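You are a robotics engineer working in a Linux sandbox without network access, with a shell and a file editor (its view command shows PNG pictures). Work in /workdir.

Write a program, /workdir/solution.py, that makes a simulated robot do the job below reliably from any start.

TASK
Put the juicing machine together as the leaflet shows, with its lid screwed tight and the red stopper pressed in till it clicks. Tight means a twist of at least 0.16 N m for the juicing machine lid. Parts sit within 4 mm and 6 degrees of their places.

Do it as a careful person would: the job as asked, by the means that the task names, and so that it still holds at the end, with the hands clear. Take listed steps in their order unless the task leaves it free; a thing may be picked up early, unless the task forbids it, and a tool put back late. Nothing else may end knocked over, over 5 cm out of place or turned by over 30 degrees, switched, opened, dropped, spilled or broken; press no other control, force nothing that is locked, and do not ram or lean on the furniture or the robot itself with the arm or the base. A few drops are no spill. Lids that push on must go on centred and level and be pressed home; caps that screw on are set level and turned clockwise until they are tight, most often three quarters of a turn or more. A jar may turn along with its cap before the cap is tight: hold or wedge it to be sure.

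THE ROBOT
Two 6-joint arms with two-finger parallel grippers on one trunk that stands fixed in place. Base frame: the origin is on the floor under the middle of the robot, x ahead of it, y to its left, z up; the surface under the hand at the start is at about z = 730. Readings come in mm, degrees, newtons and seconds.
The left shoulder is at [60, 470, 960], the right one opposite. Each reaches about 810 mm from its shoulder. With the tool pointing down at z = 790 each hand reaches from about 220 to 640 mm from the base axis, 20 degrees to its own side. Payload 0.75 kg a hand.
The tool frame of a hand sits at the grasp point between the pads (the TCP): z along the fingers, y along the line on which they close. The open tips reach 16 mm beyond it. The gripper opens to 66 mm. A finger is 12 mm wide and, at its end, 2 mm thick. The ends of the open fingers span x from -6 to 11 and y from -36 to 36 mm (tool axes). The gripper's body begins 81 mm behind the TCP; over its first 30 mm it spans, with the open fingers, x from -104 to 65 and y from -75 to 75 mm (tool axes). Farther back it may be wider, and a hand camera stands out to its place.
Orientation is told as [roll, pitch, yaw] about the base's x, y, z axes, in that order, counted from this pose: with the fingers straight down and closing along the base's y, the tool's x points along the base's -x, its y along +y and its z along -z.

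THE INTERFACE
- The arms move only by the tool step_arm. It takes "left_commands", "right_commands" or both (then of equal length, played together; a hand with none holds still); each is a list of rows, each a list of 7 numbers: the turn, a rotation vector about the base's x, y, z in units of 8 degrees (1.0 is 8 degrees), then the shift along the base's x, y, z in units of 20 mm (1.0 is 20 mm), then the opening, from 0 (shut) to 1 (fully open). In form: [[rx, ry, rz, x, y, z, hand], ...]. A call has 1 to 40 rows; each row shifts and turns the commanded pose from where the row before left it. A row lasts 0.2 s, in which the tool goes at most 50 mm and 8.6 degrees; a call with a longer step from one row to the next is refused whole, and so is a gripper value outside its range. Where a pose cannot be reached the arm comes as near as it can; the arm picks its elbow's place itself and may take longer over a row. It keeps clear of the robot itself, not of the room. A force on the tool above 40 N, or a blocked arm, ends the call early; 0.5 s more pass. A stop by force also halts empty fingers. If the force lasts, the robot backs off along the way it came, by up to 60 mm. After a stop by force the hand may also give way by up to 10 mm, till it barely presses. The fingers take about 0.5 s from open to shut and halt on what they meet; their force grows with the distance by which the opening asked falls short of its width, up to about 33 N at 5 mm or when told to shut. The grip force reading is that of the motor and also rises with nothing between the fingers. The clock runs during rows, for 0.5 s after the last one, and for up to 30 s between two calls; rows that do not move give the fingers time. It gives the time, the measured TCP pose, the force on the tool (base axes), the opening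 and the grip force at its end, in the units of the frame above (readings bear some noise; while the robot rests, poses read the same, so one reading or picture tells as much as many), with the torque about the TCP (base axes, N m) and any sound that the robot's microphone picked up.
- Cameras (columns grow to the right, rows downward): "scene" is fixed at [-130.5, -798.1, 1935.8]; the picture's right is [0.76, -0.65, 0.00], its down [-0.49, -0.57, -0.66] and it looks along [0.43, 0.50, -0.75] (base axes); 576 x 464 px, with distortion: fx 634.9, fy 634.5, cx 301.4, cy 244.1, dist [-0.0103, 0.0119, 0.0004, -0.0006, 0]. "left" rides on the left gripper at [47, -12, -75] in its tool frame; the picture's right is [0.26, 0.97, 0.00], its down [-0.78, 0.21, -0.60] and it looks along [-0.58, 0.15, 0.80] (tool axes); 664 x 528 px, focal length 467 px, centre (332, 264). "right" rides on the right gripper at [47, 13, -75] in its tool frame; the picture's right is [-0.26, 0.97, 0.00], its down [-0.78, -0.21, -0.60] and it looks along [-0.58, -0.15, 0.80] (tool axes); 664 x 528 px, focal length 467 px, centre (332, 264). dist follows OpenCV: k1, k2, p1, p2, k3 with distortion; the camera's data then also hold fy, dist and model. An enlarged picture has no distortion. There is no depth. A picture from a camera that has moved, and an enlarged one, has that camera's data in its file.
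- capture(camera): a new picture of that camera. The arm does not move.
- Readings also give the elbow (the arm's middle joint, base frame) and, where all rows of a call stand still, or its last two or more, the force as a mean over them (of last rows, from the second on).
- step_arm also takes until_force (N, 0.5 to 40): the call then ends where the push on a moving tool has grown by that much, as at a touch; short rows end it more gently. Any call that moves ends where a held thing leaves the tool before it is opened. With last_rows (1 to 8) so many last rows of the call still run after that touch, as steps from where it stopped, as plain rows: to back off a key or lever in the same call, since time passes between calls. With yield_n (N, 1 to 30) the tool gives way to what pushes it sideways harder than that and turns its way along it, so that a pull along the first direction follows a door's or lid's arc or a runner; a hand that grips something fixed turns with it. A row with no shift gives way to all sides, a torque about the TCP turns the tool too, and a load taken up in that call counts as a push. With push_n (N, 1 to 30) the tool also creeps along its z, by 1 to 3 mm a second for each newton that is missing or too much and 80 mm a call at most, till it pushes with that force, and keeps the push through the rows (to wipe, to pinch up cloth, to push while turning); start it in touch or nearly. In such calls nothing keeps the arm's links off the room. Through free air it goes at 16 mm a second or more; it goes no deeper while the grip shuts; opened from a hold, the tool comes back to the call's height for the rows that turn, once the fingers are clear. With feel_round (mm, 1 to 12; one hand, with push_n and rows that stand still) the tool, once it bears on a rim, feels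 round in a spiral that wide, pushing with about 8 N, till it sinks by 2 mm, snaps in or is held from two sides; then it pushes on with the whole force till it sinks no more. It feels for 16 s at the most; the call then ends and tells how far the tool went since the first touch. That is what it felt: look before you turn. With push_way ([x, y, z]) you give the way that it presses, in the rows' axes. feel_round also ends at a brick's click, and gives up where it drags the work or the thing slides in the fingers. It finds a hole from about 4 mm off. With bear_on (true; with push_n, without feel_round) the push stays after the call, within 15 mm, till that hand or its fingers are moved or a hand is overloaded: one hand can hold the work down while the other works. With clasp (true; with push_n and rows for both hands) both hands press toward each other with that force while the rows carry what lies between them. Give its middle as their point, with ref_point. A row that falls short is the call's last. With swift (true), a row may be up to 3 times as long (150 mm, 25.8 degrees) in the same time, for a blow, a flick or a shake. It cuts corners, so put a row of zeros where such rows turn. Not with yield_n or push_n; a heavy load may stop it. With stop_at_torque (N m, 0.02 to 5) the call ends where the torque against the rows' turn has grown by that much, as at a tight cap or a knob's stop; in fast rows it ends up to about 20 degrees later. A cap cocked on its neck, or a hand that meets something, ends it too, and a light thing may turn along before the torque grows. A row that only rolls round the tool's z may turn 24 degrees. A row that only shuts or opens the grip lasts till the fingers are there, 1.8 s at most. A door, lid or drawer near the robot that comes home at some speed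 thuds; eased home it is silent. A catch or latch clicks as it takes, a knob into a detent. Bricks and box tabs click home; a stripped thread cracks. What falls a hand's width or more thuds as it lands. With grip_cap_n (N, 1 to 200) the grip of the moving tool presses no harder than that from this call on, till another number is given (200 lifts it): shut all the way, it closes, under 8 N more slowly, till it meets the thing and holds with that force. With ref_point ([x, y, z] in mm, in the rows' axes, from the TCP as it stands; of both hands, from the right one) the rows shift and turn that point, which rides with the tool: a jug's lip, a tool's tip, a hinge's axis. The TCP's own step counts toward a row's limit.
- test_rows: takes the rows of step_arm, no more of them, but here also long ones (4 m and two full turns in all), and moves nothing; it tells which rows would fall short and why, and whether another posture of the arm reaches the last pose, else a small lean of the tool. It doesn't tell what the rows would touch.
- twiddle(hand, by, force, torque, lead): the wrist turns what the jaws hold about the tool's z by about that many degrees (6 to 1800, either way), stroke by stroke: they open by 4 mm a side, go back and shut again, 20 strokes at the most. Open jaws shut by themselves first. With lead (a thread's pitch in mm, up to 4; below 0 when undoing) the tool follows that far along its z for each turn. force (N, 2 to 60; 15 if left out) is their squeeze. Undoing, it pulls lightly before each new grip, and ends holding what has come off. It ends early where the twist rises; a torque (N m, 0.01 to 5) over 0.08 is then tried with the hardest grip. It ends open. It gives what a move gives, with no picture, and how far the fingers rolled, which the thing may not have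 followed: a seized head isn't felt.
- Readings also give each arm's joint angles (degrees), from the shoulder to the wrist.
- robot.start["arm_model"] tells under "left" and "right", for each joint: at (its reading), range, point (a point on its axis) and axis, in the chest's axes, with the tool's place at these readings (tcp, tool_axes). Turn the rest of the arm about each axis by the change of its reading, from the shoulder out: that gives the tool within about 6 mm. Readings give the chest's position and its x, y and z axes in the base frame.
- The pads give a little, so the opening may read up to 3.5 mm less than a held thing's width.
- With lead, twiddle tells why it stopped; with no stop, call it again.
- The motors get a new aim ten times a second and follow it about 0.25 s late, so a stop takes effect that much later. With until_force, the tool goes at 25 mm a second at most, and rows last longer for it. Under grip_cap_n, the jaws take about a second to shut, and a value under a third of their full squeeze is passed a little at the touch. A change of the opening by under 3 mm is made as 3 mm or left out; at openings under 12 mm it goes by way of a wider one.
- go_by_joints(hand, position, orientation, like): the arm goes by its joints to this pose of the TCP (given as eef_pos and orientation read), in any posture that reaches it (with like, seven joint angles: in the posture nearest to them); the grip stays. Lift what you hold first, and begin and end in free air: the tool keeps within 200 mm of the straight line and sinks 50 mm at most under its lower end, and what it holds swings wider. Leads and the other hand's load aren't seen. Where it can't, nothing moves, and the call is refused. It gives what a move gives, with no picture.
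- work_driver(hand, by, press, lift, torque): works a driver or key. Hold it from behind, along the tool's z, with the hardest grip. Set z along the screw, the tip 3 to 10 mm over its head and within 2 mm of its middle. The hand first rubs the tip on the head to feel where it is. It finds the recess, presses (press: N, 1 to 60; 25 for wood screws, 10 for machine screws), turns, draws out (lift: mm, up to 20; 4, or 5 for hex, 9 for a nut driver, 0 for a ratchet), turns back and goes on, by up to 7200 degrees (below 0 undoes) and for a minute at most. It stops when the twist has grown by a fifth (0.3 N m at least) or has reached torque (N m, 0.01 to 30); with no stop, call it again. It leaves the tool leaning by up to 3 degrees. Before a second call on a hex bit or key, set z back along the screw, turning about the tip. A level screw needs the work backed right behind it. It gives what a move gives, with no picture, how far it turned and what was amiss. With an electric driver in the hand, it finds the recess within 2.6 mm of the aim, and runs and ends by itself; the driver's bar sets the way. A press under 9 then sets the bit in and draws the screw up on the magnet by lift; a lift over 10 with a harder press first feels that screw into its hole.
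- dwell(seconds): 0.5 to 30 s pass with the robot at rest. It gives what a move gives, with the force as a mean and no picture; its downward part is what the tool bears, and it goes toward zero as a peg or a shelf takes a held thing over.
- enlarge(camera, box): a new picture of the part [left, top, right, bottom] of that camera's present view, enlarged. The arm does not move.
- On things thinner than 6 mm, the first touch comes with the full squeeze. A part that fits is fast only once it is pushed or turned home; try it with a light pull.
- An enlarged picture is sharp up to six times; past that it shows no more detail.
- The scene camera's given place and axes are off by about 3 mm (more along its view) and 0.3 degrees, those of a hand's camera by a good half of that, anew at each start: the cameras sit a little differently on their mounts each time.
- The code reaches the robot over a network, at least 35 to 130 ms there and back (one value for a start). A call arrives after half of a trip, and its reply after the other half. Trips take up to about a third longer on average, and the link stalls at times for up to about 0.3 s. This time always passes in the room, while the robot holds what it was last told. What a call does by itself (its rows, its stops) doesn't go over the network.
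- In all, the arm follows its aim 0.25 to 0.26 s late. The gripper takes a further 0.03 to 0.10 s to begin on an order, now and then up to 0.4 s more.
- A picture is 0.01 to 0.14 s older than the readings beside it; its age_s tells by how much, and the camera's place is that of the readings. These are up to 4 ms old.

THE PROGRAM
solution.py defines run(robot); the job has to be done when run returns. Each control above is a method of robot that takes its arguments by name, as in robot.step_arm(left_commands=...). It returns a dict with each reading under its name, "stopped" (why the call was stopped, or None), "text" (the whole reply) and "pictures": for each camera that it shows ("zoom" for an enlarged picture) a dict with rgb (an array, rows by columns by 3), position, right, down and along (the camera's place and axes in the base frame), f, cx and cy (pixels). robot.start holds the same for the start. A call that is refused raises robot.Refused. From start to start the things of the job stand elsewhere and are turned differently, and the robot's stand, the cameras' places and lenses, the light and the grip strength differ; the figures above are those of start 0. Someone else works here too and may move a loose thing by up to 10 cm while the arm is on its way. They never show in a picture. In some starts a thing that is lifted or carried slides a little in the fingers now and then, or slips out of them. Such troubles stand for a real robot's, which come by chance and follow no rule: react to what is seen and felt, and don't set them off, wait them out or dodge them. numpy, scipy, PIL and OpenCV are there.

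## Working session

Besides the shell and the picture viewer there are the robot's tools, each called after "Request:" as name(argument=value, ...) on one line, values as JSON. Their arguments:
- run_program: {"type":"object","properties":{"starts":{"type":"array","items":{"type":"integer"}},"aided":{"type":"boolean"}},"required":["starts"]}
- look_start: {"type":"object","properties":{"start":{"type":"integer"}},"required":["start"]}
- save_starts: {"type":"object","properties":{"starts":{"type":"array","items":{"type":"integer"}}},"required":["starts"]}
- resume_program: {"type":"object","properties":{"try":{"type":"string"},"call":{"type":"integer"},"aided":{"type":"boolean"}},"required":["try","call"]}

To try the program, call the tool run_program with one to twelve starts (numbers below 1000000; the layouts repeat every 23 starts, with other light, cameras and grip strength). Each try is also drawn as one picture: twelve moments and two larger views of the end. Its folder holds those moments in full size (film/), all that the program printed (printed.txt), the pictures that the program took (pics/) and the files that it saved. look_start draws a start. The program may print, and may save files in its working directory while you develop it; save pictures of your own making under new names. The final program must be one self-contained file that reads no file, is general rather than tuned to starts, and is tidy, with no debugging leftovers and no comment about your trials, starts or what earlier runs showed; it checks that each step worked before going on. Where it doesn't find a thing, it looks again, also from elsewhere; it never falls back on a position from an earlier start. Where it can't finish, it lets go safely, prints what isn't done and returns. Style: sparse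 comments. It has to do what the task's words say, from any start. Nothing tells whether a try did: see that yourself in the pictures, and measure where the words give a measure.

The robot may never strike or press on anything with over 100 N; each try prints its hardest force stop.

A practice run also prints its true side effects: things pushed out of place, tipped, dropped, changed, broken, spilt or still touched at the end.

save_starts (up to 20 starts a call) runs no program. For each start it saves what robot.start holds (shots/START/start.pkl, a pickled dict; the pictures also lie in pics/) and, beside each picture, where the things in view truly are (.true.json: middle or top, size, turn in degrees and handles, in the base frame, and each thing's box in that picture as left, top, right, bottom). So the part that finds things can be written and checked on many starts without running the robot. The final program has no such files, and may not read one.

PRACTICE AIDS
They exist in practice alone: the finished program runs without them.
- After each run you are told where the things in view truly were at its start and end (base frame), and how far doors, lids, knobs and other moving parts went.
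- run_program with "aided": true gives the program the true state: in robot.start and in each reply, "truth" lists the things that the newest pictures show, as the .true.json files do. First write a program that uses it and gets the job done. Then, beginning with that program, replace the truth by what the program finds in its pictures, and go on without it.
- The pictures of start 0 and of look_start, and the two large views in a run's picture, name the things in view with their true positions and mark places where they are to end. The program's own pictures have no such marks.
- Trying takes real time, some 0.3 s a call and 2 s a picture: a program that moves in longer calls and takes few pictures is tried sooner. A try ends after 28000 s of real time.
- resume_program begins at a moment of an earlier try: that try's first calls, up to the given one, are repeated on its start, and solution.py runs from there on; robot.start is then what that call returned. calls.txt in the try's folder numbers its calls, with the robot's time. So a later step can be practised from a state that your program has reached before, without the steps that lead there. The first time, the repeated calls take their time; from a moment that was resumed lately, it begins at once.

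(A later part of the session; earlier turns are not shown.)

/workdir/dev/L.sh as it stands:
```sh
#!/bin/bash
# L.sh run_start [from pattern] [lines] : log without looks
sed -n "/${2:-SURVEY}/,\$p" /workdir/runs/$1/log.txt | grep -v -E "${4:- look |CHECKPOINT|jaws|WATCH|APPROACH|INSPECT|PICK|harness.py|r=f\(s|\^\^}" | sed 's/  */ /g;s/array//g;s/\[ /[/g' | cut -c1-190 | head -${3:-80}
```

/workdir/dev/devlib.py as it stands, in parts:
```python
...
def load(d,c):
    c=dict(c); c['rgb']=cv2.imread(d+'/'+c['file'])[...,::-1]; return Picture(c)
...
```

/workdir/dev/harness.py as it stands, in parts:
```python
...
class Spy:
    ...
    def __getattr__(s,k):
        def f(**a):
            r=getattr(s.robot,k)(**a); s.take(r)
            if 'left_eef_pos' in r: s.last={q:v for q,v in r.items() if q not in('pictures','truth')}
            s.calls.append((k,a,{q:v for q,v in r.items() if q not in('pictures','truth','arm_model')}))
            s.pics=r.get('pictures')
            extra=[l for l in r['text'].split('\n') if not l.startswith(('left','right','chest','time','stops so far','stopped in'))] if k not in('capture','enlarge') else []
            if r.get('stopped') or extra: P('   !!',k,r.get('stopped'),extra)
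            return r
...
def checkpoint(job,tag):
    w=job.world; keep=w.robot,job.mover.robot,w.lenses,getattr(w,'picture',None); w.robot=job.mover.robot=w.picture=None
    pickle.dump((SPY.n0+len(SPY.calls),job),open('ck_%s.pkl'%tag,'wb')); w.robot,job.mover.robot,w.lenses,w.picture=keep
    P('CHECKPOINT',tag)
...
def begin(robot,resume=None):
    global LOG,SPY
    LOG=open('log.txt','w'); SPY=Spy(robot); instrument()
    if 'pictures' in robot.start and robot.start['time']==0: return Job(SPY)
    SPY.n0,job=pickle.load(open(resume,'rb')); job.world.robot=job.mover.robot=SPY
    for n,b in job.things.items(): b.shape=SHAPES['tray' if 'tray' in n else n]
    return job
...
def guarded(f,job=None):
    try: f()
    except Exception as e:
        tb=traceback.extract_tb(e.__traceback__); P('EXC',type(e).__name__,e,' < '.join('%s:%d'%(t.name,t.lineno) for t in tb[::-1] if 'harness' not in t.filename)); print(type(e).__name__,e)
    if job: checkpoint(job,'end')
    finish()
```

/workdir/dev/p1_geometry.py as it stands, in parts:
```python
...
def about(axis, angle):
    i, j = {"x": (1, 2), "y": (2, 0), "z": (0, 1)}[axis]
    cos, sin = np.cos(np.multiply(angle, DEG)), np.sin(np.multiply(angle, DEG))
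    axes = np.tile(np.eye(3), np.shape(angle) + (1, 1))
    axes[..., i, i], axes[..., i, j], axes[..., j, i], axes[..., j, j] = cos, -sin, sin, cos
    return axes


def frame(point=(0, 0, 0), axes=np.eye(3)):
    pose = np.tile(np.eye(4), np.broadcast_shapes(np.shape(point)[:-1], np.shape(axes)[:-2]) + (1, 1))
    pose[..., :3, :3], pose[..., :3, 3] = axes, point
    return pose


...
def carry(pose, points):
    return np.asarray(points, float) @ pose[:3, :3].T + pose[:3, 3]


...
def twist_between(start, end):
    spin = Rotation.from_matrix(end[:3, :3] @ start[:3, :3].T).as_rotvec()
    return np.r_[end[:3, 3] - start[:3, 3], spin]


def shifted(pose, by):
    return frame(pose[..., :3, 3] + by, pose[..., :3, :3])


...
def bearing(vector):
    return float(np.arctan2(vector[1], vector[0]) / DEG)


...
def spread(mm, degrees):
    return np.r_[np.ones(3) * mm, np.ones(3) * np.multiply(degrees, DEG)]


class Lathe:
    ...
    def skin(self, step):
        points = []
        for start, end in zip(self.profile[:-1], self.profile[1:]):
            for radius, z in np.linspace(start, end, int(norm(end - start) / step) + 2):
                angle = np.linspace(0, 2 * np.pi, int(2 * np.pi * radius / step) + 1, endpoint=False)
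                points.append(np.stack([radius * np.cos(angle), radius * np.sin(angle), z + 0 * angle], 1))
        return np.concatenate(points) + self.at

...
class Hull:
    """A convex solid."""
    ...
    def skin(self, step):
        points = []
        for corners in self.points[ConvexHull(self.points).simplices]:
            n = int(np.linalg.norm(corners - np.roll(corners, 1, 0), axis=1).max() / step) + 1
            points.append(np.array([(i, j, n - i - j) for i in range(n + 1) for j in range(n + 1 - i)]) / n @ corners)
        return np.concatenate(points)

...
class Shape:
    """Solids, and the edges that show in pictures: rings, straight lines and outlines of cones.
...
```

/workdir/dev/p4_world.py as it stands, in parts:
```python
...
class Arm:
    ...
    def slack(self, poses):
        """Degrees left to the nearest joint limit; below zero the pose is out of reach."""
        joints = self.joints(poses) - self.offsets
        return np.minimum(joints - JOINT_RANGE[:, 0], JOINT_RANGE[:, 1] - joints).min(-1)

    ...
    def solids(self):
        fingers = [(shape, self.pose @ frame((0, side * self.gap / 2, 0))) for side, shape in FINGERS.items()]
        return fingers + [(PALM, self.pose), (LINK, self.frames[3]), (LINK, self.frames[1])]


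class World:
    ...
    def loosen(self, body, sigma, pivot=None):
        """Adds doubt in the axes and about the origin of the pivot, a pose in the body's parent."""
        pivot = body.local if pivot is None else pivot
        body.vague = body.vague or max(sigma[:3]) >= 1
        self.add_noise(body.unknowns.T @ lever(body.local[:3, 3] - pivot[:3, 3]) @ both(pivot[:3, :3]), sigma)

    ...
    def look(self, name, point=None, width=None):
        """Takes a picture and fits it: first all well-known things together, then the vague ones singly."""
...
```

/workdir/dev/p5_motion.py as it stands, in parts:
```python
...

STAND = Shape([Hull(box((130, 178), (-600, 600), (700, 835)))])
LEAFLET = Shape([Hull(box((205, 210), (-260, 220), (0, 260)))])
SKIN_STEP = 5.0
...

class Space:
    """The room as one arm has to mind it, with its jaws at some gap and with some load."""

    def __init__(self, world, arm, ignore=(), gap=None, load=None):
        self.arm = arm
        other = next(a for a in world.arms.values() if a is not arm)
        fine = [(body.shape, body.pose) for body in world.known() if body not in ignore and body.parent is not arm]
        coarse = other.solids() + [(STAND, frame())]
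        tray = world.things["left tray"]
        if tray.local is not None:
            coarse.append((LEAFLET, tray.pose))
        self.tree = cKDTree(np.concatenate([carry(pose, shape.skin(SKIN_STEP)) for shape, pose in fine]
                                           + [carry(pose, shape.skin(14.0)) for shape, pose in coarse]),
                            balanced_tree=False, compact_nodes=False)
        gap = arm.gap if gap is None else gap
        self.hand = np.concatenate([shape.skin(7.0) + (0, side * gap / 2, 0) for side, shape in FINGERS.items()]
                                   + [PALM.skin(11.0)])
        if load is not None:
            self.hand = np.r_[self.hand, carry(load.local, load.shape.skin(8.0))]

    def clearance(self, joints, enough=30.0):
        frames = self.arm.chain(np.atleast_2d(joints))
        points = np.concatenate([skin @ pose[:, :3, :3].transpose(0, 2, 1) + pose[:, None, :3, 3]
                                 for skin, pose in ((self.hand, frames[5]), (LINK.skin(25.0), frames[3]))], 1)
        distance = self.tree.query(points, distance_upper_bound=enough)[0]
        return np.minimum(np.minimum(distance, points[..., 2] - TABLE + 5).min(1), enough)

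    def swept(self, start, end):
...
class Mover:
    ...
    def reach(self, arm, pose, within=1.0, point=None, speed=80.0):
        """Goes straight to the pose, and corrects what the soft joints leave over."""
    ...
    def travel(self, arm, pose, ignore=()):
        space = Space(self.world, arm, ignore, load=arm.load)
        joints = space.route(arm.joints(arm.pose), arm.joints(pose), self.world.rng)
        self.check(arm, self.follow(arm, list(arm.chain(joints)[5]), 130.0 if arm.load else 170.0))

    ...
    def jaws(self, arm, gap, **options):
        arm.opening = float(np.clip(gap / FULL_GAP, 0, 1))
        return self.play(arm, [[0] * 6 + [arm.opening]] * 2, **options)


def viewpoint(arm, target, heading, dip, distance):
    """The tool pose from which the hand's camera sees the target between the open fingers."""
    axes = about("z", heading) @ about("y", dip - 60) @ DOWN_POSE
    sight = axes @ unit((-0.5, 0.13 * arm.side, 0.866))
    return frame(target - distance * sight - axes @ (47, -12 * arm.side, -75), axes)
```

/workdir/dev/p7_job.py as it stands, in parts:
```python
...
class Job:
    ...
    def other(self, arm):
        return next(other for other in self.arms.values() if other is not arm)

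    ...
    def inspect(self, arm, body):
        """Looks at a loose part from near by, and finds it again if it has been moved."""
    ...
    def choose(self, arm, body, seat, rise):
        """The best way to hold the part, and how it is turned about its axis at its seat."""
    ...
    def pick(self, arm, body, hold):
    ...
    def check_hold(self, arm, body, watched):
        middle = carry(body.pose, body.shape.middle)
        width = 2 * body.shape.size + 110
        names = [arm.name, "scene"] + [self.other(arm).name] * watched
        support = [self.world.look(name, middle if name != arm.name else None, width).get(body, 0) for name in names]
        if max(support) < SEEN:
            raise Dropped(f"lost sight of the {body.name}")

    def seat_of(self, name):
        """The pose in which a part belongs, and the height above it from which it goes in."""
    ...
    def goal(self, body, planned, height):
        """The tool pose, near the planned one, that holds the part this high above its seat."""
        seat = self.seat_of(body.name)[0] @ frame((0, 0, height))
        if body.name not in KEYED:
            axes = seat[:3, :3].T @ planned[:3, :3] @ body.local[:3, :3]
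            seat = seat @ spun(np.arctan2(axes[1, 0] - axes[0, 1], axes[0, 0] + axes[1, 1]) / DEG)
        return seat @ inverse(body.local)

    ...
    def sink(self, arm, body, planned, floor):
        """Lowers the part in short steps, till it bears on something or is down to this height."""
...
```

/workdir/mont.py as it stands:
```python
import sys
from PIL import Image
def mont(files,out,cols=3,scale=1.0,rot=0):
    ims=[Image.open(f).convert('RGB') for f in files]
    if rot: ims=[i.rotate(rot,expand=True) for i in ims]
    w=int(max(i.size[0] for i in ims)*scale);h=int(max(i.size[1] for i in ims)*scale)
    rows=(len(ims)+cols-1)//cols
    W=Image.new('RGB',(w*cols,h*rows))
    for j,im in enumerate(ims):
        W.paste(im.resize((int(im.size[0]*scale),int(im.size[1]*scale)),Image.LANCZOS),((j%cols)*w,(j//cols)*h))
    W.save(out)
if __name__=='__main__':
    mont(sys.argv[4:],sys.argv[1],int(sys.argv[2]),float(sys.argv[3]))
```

Request:
resume_program(try="029_start0", call=646, aided=true)

```text
start 0: the program ran to its end; ended at 772 s after 24 calls; force stops 0; side effects: none; picture: runs/030_start0/film.png
truly, at the start (base frame, mm): juicing machine base middle [484.0, -5.0, 823.0], turned -84.0 degrees; pulp cup middle [399.0, -449.0, 782.0], turned 63.0 degrees; juice beaker middle [476.0, -228.0, 782.0], turned -90.0 degrees; froth sieve middle [392.0, -329.0, 750.0], turned -90.0 degrees; juicing bowl middle [564.0, 390.0, 777.0], turned -87.0 degrees; shaft seal middle [484.0, -332.0, 744.0], turned -49.0 degrees; wiper cage middle [601.0, -253.0, 766.0], turned -90.0 degrees; strainer basket middle [602.0, -403.0, 772.0], turned -90.0 degrees; juicing auger middle [477.0, 229.0, 775.0], turned -87.0 degrees; feed hopper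 middle [602.0, 236.0, 757.0], turned -87.0 degrees; food pusher middle [359.0, 240.0, 780.0], turned 98.0 degrees; juicing machine lid middle [398.0, 388.0, 775.0], turned -87.0 degrees; spout stopper middle [255.0, -331.0, 741.0], turned -58.0 degrees; juicing machine fittings tray middle [502.0, -328.0, 734.0], turned -90.0 degrees
truly, at the end (base frame, mm): juicing machine base middle [322.0, -35.0, 823.0], turned -92.0 degrees; pulp cup middle [260.0, 40.0, 791.0], turned -99.0 degrees; juice beaker middle [255.0, -106.0, 788.0], turned 8.0 degrees; froth sieve middle [255.0, -106.0, 825.0], turned 45.0 degrees; juicing bowl middle [342.0, -36.0, 912.0], turned -90.0 degrees; feed hopper middle [360.0, -36.0, 1031.0], turned -140.0 degrees; food pusher middle [360.0, -37.0, 1022.0], turned -161.0 degrees; juicing machine lid middle [361.0, -37.0, 985.0], turned 33.0 degrees; spout stopper middle [255.0, -331.0, 741.0], turned -58.0 degrees; juicing machine fittings tray middle [502.0, -328.0, 734.0], turned -90.0 degrees
Dropped lost sight of the stopper
```

```bash
cd /workdir; dev/L.sh 030_start0 "INSPECT" 70 " look |jaws [2-6]|WATCH|APPROACH|INSPECT|PICK"; cd runs/030_start0; python ../../mont.py /tmp/a.png 3 0.7 $(ls o*.jpg | tail -9)
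```

```text
 752 #651 choose stopper cost 8.2 z at pick [0.29 -0.48 -0.83] put [0.77 0.39 -0.51] [265. -103. 910.]
 764 #659 reach right [0. 1.3 -6.5] [1.3 -0.1 -0.4]
 768 #666 reach right [0. 2.1 -31.6] [2.2 0.6 0.6]
 769 #667 jaws 0 -> 0.0 25.6
 771 #670 EXC Dropped lost sight of the stopper check_hold:217 < pick:209 < go:14
 771 #670 CHECKPOINT end
 771 #670 cpu 3
```

View /tmp/a.png

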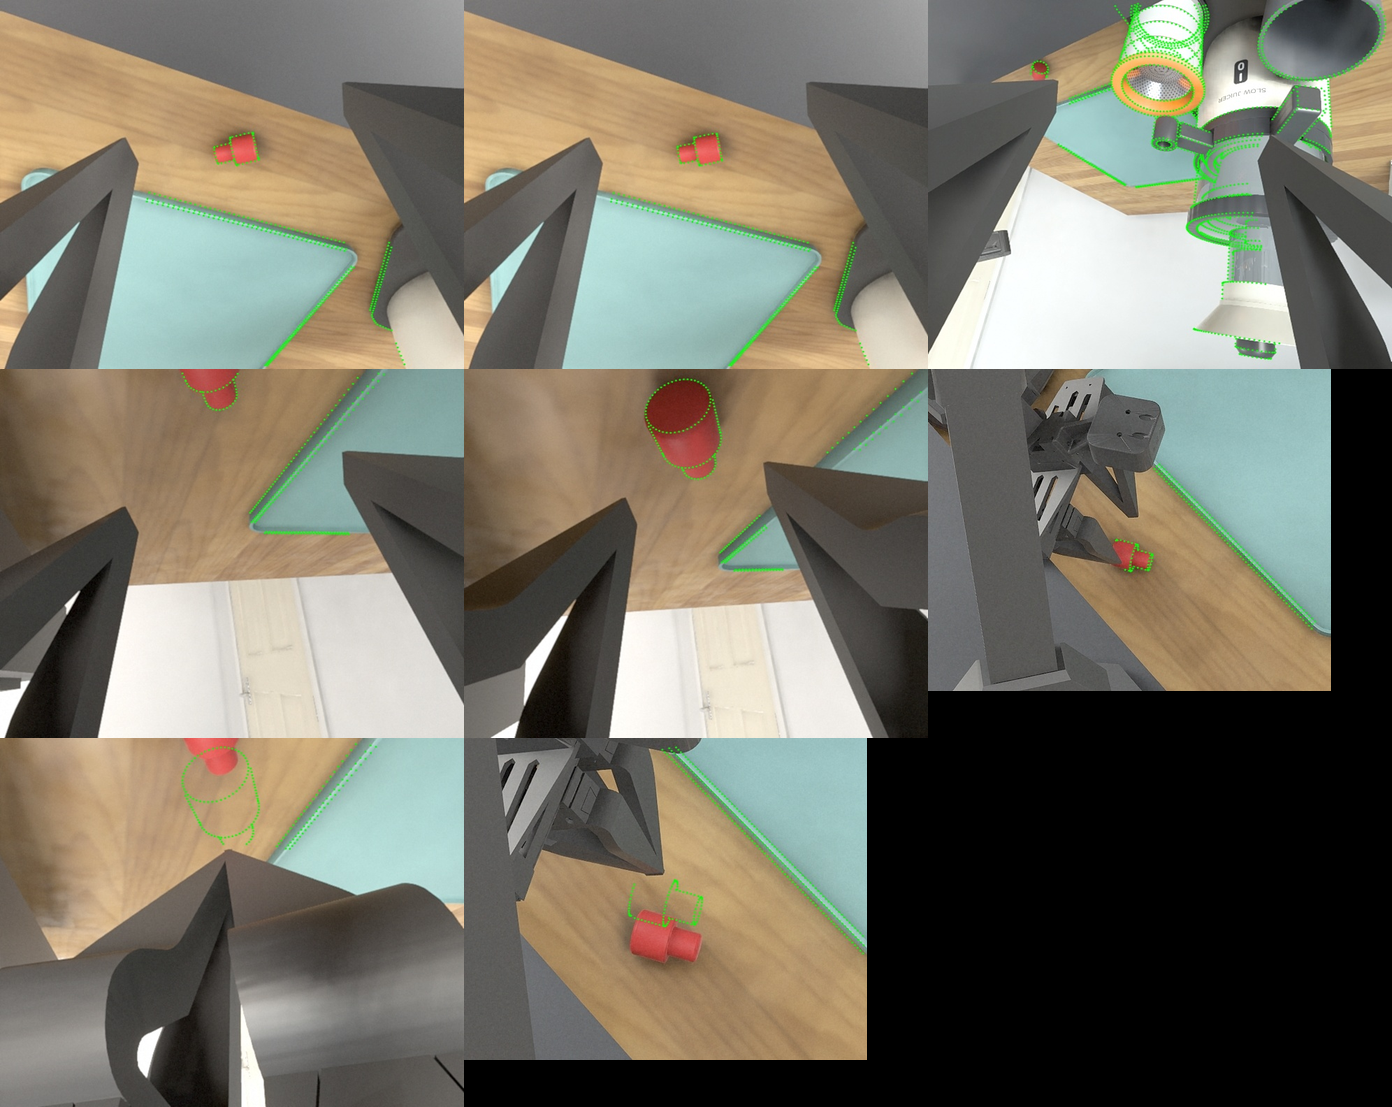

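```bash
cd /workdir; python - <<'E'
import pickle
c=pickle.load(open('runs/030_start0/calls.pkl','rb'))
for i in (9,10,15,19):
    k,a,r=c[i]; print(647+i,k,[x for x in r['text'].split('\n') if not x.startswith(('left','chest'))])
print(c[15][2].keys())
E
grep -h "" runs/030_start0/log.txt | grep '!!'
```

```text
656 step_arm ['time: 761.3', 'right_eef_pos: [248.1, -331.3, 782.5]', 'right_orientation: [-3.4, -33.9, -60.5]', 'right_force: [0.4, 0.7, 1.1]', 'right_ft_torque: [-0.06, 0.02, -0.03]', 'right_finger_gap: 42.0', 'right_grasp_force: 0.0', 'right_joint angles: [59.2, 19.9, 0.0, 136.0, -35.4, 51.5, 149.8]', 'right_elbow: [140.9, -333.9, 1221.9]', "right hand out of reach, approached as far as the arm can: row 1 (row 1: the arm would meet the robot's body; short by 6.0 mm and 1.0 degrees)", "right joints allow a turn about the tool's z of: [0.0, -40.0]", 'stops so far: 5, the hardest at 65 N']
657 step_arm ['time: 762.1', 'right_eef_pos: [248.0, -331.4, 782.5]', 'right_orientation: [-3.4, -33.9, -60.5]', 'right_force: [-0.1, 1.6, 1.2]', 'right_ft_torque: [-0.09, -0.01, -0.06]', 'right_finger_gap: 42.0', 'right_grasp_force: 0.0', 'right_joint angles: [59.2, 19.9, 0.0, 136.0, -35.4, 51.5, 149.8]', 'right_elbow: [140.9, -333.9, 1221.9]', "right hand out of reach, approached as far as the arm can: row 1 (row 1: the arm would meet the robot's body; short by 7.0 mm and 1.0 degrees)", "right joints allow a turn about the tool's z of: [0.0, -40.0]", 'stops so far: 5, the hardest at 65 N']
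662 step_arm ['time: 765.0', 'right_eef_pos: [247.8, -331.8, 782.3]', 'right_orientation: [-3.5, -33.9, -60.5]', 'right_force: [0.6, 0.2, 2.0]', 'right_ft_torque: [-0.09, 0.03, -0.02]', 'right_finger_gap: 42.0', 'right_grasp_force: 0.1', 'right_joint angles: [59.2, 19.9, 0.0, 136.1, -35.4, 51.4, 149.8]', 'right_elbow: [140.9, -333.9, 1221.9]', "right hand out of reach, approached as far as the arm can: row 2 (row 2: the arm would meet the robot's body; short by 5.0 mm and 0.0 degrees)", "right joints allow a turn about the tool's z of: [0.0, -40.0]", 'stops so far: 5, the hardest at 65 N']
666 step_arm ['time: 768.1', 'right_eef_pos: [247.6, -332.4, 782.2]', 'right_orientation: [-3.6, -33.9, -60.4]', 'right_force: [0.3, -0.2, 1.3]', 'right_ft_torque: [-0.06, -0.03, -0.01]', 'right_finger_gap: 42.0', 'right_grasp_force: 0.1', 'right_joint angles: [59.2, 19.9, 0.0, 136.1, -35.4, 51.4, 149.8]', 'right_elbow: [140.9, -333.9, 1221.9]', "right hand out of reach, approached as far as the arm can: row 1 (row 1: the arm would meet the robot's body; short by 32.0 mm and 2.0 degrees)", "right joints allow a turn about the tool's z of: [0.0, -40.0]", 'stops so far: 5, the hardest at 65 N']
dict_keys(['stopped', 'text', 'time', 'left_eef_pos', 'left_orientation', 'left_force', 'left_ft_torque', 'left_finger_gap', 'left_grasp_force', 'left_joint angles', 'left_elbow', 'right_eef_pos', 'right_orientation', 'right_force', 'right_ft_torque', 'right_finger_gap', 'right_grasp_force', 'right_joint angles', 'right_elbow', 'right hand out of reach, approached as far as the arm can', "right joints allow a turn about the tool's z of", 'chest position', 'chest axes', 'stops so far'])
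```

View /workdir/runs/030_start0/film.png

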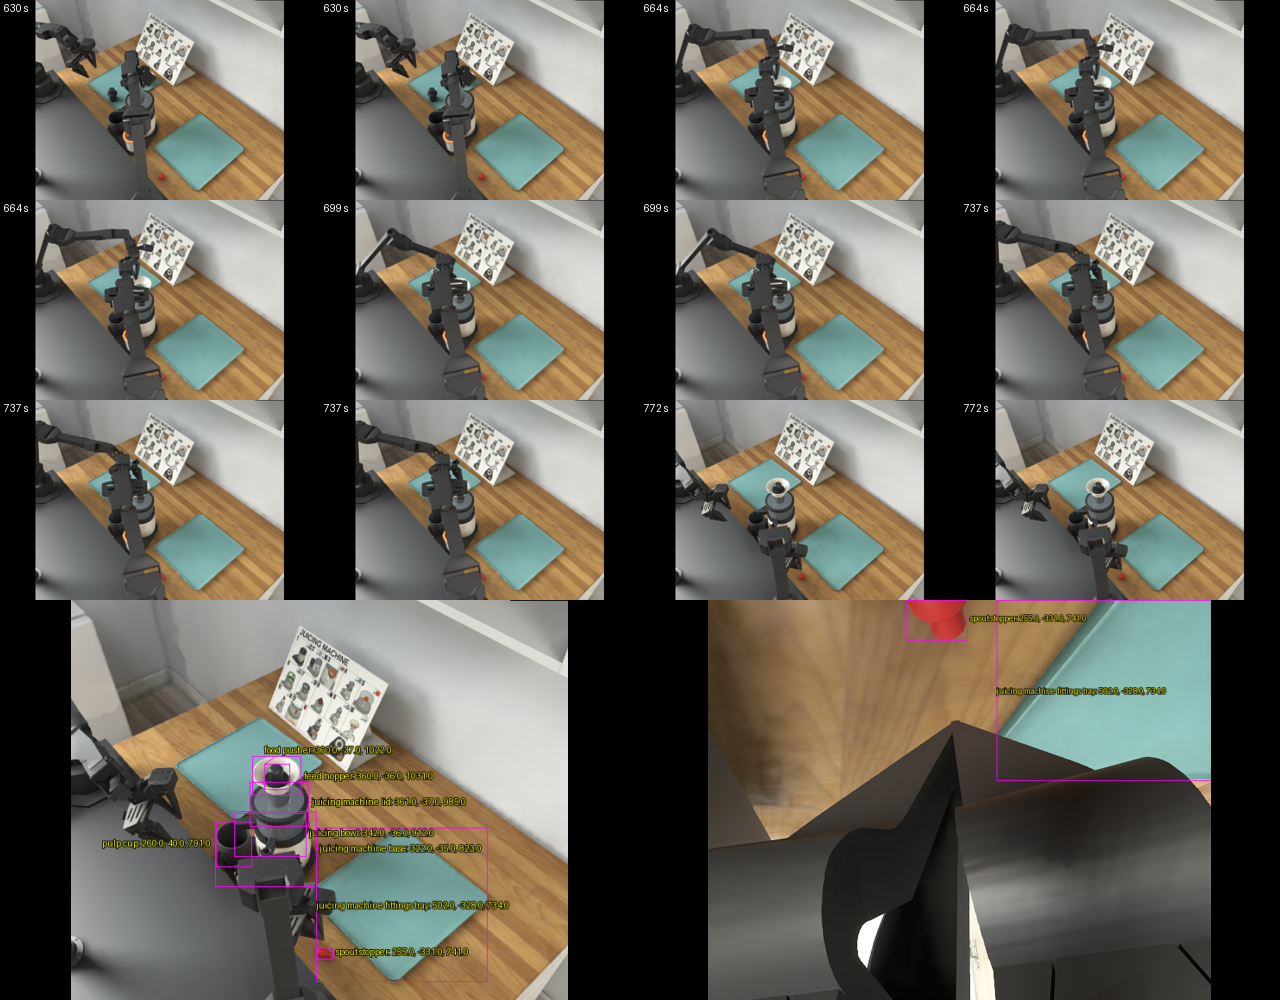

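```bash
cd /workdir; cat > solution.py <<'E'
import sys; sys.path.insert(0,'/workdir/dev')
from harness import *
import harness
def run(robot):
    job=begin(robot)
    w,m=job.world,job.mover
    def go():
        rng=np.random.default_rng(1); out=[]
        m.travel(job.arms['left'],frame((300,420,1000),DOWN_POSE))
        arm=job.arms['right']; m.travel(arm,frame((330,-250,950),DOWN_POSE)); m.jaws(arm,42)
        st=cKDTree(Shape([Hull(box((130,173),(-600,600),(700,833)))]).skin(4.0))
        hand=np.concatenate([shape.skin(7.0) + (0, side * 21, 0) for side, shape in FINGERS.items()]+[PALM.skin(7.0)])
        while len(out)<260:
            p=frame((rng.uniform(200,320),rng.uniform(-480,100),rng.uniform(745,900)),about('z',rng.uniform(0,360))@about('y',rng.uniform(0,65))@about('z',rng.uniform(0,360))@DOWN_POSE)
            if arm.slack(p)<3: continue
            pts=carry(p,hand); d=st.query(pts)[0].min()
            if ((pts[:,0]<173)&(pts[:,2]<833)).any(): d=-1
            if not 0<d<55: continue
            up=shifted(p,(30,0,80)); rows=[]
            for a,b in ((arm.read,up),(up,p)):
                t=twist_between(a,b); rows.append([*(t[3:]/DEG/8),*(t[:3]/20),arm.opening])
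            r=robot.test_rows(right_commands=rows); out.append((p,d,r['text']))
        pickle.dump(out,open('probe.pkl','wb'))
    guarded(go)
E
```

```text
(no output)
```

Request:
run_program(starts=[0], aided=true)

```text
start 0: the program ran to its end; ended at 26 s after 263 calls; force stops 0; side effects: none; picture: runs/031_start0/film.png
truly, at the start (base frame, mm): juicing machine base middle [484.0, -5.0, 823.0], turned -84.0 degrees; pulp cup middle [399.0, -449.0, 782.0], turned 63.0 degrees; juice beaker middle [476.0, -228.0, 782.0], turned -90.0 degrees; froth sieve middle [392.0, -329.0, 750.0], turned -90.0 degrees; juicing bowl middle [564.0, 390.0, 777.0], turned -87.0 degrees; shaft seal middle [484.0, -332.0, 744.0], turned -49.0 degrees; wiper cage middle [601.0, -253.0, 766.0], turned -90.0 degrees; strainer basket middle [602.0, -403.0, 772.0], turned -90.0 degrees; juicing auger middle [477.0, 229.0, 775.0], turned -87.0 degrees; feed hopper middle [602.0, 236.0, 757.0], turned -87.0 degrees; food pusher middle [359.0, 240.0, 780.0], turned 98.0 degrees; juicing machine lid middle [398.0, 388.0, 775.0], turned -87.0 degrees; spout stopper middle [255.0, -331.0, 741.0], turned -58.0 degrees; juicing machine fittings tray middle [502.0, -328.0, 734.0], turned -90.0 degrees
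truly, at the end (base frame, mm): juicing machine base middle [484.0, -5.0, 823.0], turned -84.0 degrees; pulp cup middle [399.0, -449.0, 782.0], turned 63.0 degrees; juice beaker middle [476.0, -228.0, 782.0], turned -90.0 degrees; froth sieve middle [392.0, -329.0, 750.0], turned -90.0 degrees; juicing bowl middle [564.0, 390.0, 777.0], turned -87.0 degrees; shaft seal middle [484.0, -332.0, 744.0], turned -49.0 degrees; wiper cage middle [601.0, -253.0, 766.0], turned -90.0 degrees; strainer basket middle [602.0, -403.0, 772.0], turned -90.0 degrees; juicing auger middle [477.0, 229.0, 775.0], turned -87.0 degrees; feed hopper middle [602.0, 236.0, 757.0], turned -87.0 degrees; food pusher middle [359.0, 240.0, 780.0], turned 98.0 degrees; juicing machine lid middle [398.0, 388.0, 775.0], turned -87.0 degrees; spout stopper middle [255.0, -331.0, 741.0], turned -58.0 degrees; juicing machine fittings tray middle [502.0, -328.0, 734.0], turned -90.0 degrees; juicing machine parts tray middle [494.0, 320.0, 734.0], turned -87.0 degrees
```

```bash
cd /workdir; python - <<'E'
import pickle,numpy as np
o=pickle.load(open('runs/031_start0/probe.pkl','rb'))
for p,d,t in o[:7]: print(round(d),t[:420])
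d=np.array([x[1] for x in o]); b=np.array(['body' in x[2] for x in o])
for lo in range(0,55,5): s=(d>=lo)&(d<lo+5); print(lo,s.sum(),b[s].sum())
E
```

```text
6 every row is in reach
30 every row is in reach
48 every row is in reach
10 every row is in reach
27 right hand would fall short: row 1, 2 (row 1: joint 6 at its end (1 is at the shoulder); short by 53.0 mm and 30.0 degrees; another posture of the arm reaches the last pose)
42 every row is in reach
23 every row is in reach
0 16 3
5 15 1
10 26 0
15 21 1
20 21 1
25 20 1
30 23 1
35 24 0
40 31 0
45 38 0
50 25 0
```

```bash
cd /workdir/dev; cat > g3.py <<'E'
from devlib import *
o=pickle.load(open('../runs/031_start0/probe.pkl','rb'))
o=[(frame((247.6,-332.4,782.2),Rotation.from_euler('xyz',[-3.6,-33.9,-60.4],degrees=True).as_matrix()@DOWN_POSE),0,'body')]+o
st=cKDTree(Shape([Hull(box((130,173),(-600,600),(700,833)))]).skin(4.0))
hand=np.concatenate([shape.skin(7.0) + (0, side * 21, 0) for side, shape in FINGERS.items()]+[PALM.skin(7.0)])
for p,d,t in o:
    pts=carry(p,hand); D=st.query(pts)[0]; i=D.argmin()
    if 'body' in t or D[i]<5: print('BODY' if 'body' in t else 'ok  ' if 'every' in t else 'othr',p[:3,3].round(),'d %.0f'%D[i],hand[i].round(),pts[i].round(),'x',p[:3,0],t[28:90] if 'body' in t else '')
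E
python g3.py | sed 's/  */ /g'
```

```text
BODY [ 248. -332. 782.] d 1 [ 21. -62. -71.] [ 169. -309. 833.] x [-0.41 0.72 -0.56] 
ok [209. 78. 829.] d 3 [-16. 34. -14.] [176. 57. 835.] x [ 0.73 -0.53 -0.43] 
BODY [ 235. -423. 860.] d 32 [-17. -36. -19.] [ 191. -430. 859.] x [0.27 0.74 0.62] row 2 (row 2: the arm would meet the robot's body; short by 8
ok [ 224. -339. 822.] d 3 [ 23. 42. -36.] [ 172. -311. 835.] x [-0.78 -0.37 -0.5 ] 
ok [ 217. -234. 828.] d 2 [ 20. -38. -25.] [ 173. -257. 835.] x [-0.71 0.31 -0.63] 
BODY [ 242. -432. 846.] d 22 [-22. 42. -36.] [ 187. -407. 850.] x [ 0.04 -0.87 0.49] row 2 (row 2: the arm would meet the robot's body; short by 5
ok [238. -63. 750.] d 2 [ 30. -75. -74.] [ 174. -107. 828.] x [-0.82 0.57 0.03] 
BODY [213. -54. 798.] d 1 [ 18. -41. -29.] [174. -60. 833.] x [-0.56 0.83 0.05] row 2 (row 2: the arm would meet the robot's body; short by 4
ok [205. -7. 827.] d 3 [-12. 30. -2.] [175. -18. 833.] x [ 0.64 -0.75 -0.18] 
BODY [ 243. -227. 791.] d 19 [ 28. 47. -50.] [ 191. -247. 840.] x [-0.88 -0.18 -0.43] row 2 (row 2: the arm would meet the robot's body; short by 1
ok [ 313. -344. 840.] d 4 [-118. 0. -108.] [ 174. -264. 836.] x [ 0.71 -0.22 0.67] 
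ok [207. -6. 833.] d 3 [ 12. -29. 1.] [176. -3. 832.] x [-0.28 0.96 -0.05] 
ok [ 214. -107. 783.] d 2 [ 28. 47. -50.] [174. -72. 835.] x [-0.97 -0.23 -0.05] 
BODY [ 226. -451. 818.] d 9 [ 21. -41. -31.] [ 181. -476. 837.] x [-0.77 0.63 0.11] row 2 (row 2: the arm would meet the robot's body; short by 1
ok [ 212. -409. 761.] d 3 [-15. 68. -71.] [ 175. -352. 833.] x [ 0.06 -0.86 0.51] 
ok [ 204. -155. 809.] d 3 [-8. 26. 10.] [ 176. -150. 808.] x [ 0.08 -0.89 0.45] 
BODY [230. -4. 775.] d 4 [ 28. 47. -50.] [176. 14. 822.] x [-0.84 -0.51 -0.17] row 2 (row 2: the arm would meet the robot's body; short by 4
ok [ 221. -154. 839.] d 4 [-17. 36. -20.] [ 177. -164. 834.] x [ 0.56 -0.8 0.2 ] 
BODY [ 238. -364. 818.] d 5 [-118. -24. -152.] [ 178. -547. 798.] x [0.25 0.47 0.85] row 2 (row 2: the arm would meet the robot's body; short by 1
BODY [ 271. -466. 879.] d 30 [-118. -24. -108.] [ 124. -400. 862.] x [0.84 0.21 0.5 ] row 2 (row 2: the arm would meet the robot's body; short by 1
ok [ 270. -120. 771.] d 2 [ 30. 75. -93.] [175. -63. 825.] x [-0.76 -0.64 -0.11] 
ok [ 294. -241. 785.] d 3 [-118. 24. -139.] [ 176. -108. 831.] x [ 0.27 -0.82 0.5 ] 
```

```bash
cd /workdir/dev; cat > g3.py <<'E'
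from devlib import *
o=pickle.load(open('../runs/031_start0/probe.pkl','rb'))
o=[(frame((247.6,-332.4,782.2),Rotation.from_euler('xyz',[-3.6,-33.9,-60.4],degrees=True).as_matrix()@DOWN_POSE),0,'body')]+o
hand=np.concatenate([shape.skin(7.0) + (0, side * 21, 0) for side, shape in FINGERS.items()]+[PALM.skin(7.0)])
def sd(a,b): return np.hypot(np.maximum(a,0),np.maximum(b,0))+np.minimum(np.maximum(a,b),0)
for name,h in (('plain',hand),('cam',np.r_[hand,Hull(box((30,65),(-8,32),(-100,-65))).skin(7.)])):
  for R,H in ((0,0),(120,880),(130,870),(135,860)):
    D=[]
    for p,d,t in o:
        q=carry(p,h); D.append(min(sd(q[:,0]-173,q[:,2]-833).min(),sd(np.hypot(q[:,0]-60,q[:,1]+470)-R,q[:,2]-H).min()))
    D=np.array(D); b=np.array(['body' in x[2] for x in o]); ok=np.array(['every' in x[2] for x in o])
    print(name,R,H,'body',np.sort(D[b]).round().astype(int),'ok',np.sort(D[ok])[:12].round().astype(int))
E
python g3.py | sed 's/  */ /g'
```

```text
plain 0 0 body [-2 1 3 5 9 19 22 29 32] ok [1 2 2 2 2 2 2 2 3 3 3 3]
plain 120 880 body [-20 -18 -12 -10 -6 -2 1 3 19] ok [-2 -1 -1 0 0 1 2 2 2 2 2 2]
plain 130 870 body [-19 -18 -8 -4 -2 -1 1 3 19] ok [-11 -8 -8 -7 -5 -4 -4 -4 -1 -1 0 1]
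plain 135 860 body [-17 -13 -2 0 1 1 2 3 19] ok [-13 -13 -12 -9 -7 -6 -2 -2 1 1 2 2]
cam 0 0 body [-9 -5 -2 1 5 9 22 29 32] ok [-2 1 1 2 2 2 2 2 2 3 3 3]
cam 120 880 body [-20 -18 -12 -10 -9 -6 -5 -2 1] ok [-7 -6 -6 -4 -2 -1 -1 0 0 1 1 2]
cam 130 870 body [-19 -18 -9 -8 -5 -4 -2 -1 1] ok [-11 -9 -8 -8 -7 -5 -4 -4 -4 -4 -4 -2]
cam 135 860 body [-17 -13 -9 -5 -2 0 1 1 2] ok [-13 -13 -12 -10 -9 -7 -6 -6 -2 -2 -2 1]
```

```bash
cd /workdir; python - <<'E'
s=open('dev/p5_motion.py').read()
s=s.replace("STAND = Shape([Hull(box((130, 178), (-600, 600), (700, 835)))])\n","CAMERA = Shape([Hull(box((30, 65), (-25, 25), (-100, -65)))])\n")
s=s.replace("coarse = other.solids() + [(STAND, frame())]","coarse = other.solids()")
s=s.replace("+ [PALM.skin(11.0)])","+ [PALM.skin(11.0), CAMERA.skin(11.0)])")
s=s.replace("""        return np.minimum(np.minimum(distance, points[..., 2] - TABLE + 5).min(1), enough)
""","""        x, y, z = np.moveaxis(points, 2, 0)
        stand, pedestal = beyond(x - 177, z - 837), beyond(np.hypot(x - 60, np.abs(y) - 470) - 120, z - 880)
        return np.minimum(np.min([distance, z - TABLE + 5, stand, pedestal], axis=(0, 2)), enough)
""")
s=s.replace("class Space:",'''def beyond(across, above):
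    """The distance from a block, given how far a point lies past its side and past its top."""
    return np.hypot(np.maximum(across, 0), np.maximum(above, 0)) + np.minimum(np.maximum(across, above), 0)


class Space:''')
open('dev/p5_motion.py','w').write(s)
s=open('dev/harness.py').read()
s=s.replace("not l.startswith(('left','right','chest','time','stops so far','stopped in'))]","not l.startswith(('left_','right_','left joints','right joints','chest','time','stops so far','stopped in'))]")
open('dev/harness.py','w').write(s)
E
cat > solution.py <<'E'
import sys; sys.path.insert(0,'/workdir/dev')
from harness import *
import harness
def run(robot):
    job=begin(robot,'/workdir/runs/029_start0/ck_end.pkl')
    w,m=job.world,job.mover
    def go():
        name='stopper'; body=job.things[name]; arm=job.arms['right']
        seat,entry=job.seat_of(name)
        job.inspect(arm,body)
        o=job.arms['left']; tgt=seat[:3,3]+UP*18
        m.travel(o,viewpoint(o,tgt,bearing(tgt-o.shoulder)+25,25,300)); w.look('left')
        hold,planned,_=job.choose(arm,body,seat,entry+28)
        job.pick(arm,body,hold)
        m.travel(arm,job.goal(body,planned,entry+28)); w.loosen(body, spread(1.5, 3), frame((0, 0, 11))); job.check_hold(arm,body,True)
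        m.reach(arm,job.goal(body,planned,entry+5),1.0,body.place,40); w.loosen(body, spread(.5,1), frame((0, 0, 11))); job.check_hold(arm,body,True)
        checkpoint(job,'over')
        m.reach(arm,job.goal(body,planned,entry+3),.7,body.place,40)
        job.sink(arm,body,planned,0)
        w.loosen(body, spread(.5,1), frame((0, 0, 11))); job.check_hold(arm,body,True)
    guarded(go,job)
E
```

```text
(no output)
```

Request:
resume_program(try="029_start0", call=646, aided=true)

```text
start 0: the program ran to its end; ended at 752 s after 5 calls; force stops 0; side effects: none; picture: runs/032_start0/film.png
truly, at the start (base frame, mm): juicing machine base middle [484.0, -5.0, 823.0], turned -84.0 degrees; pulp cup middle [399.0, -449.0, 782.0], turned 63.0 degrees; juice beaker middle [476.0, -228.0, 782.0], turned -90.0 degrees; froth sieve middle [392.0, -329.0, 750.0], turned -90.0 degrees; juicing bowl middle [564.0, 390.0, 777.0], turned -87.0 degrees; shaft seal middle [484.0, -332.0, 744.0], turned -49.0 degrees; wiper cage middle [601.0, -253.0, 766.0], turned -90.0 degrees; strainer basket middle [602.0, -403.0, 772.0], turned -90.0 degrees; juicing auger middle [477.0, 229.0, 775.0], turned -87.0 degrees; feed hopper middle [602.0, 236.0, 757.0], turned -87.0 degrees; food pusher middle [359.0, 240.0, 780.0], turned 98.0 degrees; juicing machine lid middle [398.0, 388.0, 775.0], turned -87.0 degrees; spout stopper middle [255.0, -331.0, 741.0], turned -58.0 degrees; juicing machine fittings tray middle [502.0, -328.0, 734.0], turned -90.0 degrees
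truly, at the end (base frame, mm): juicing machine base middle [322.0, -35.0, 823.0], turned -92.0 degrees; pulp cup middle [260.0, 40.0, 791.0], turned -99.0 degrees; juice beaker middle [255.0, -106.0, 788.0], turned 8.0 degrees; froth sieve middle [255.0, -106.0, 825.0], turned 45.0 degrees; juicing bowl middle [342.0, -36.0, 912.0], turned -90.0 degrees; feed hopper middle [360.0, -36.0, 1031.0], turned -140.0 degrees; food pusher middle [360.0, -37.0, 1022.0], turned -161.0 degrees; juicing machine lid middle [361.0, -37.0, 985.0], turned 33.0 degrees; spout stopper middle [255.0, -331.0, 741.0], turned -58.0 degrees; juicing machine fittings tray middle [502.0, -328.0, 734.0], turned -90.0 degrees
Failure no way to hold the stopper
```

```bash
cd /workdir; dev/L.sh 032_start0 "INSPECT" 70 " look |jaws [2-6]|WATCH|APPROACH|INSPECT|PICK"; cd runs/032_start0; python ../../mont.py /tmp/a.png 3 0.7 $(ls o*.jpg | tail -6)
```

```text
 752 #651 EXC Failure no way to hold the stopper choose:125 < go:13
 752 #651 CHECKPOINT end
 752 #651 cpu 2
```

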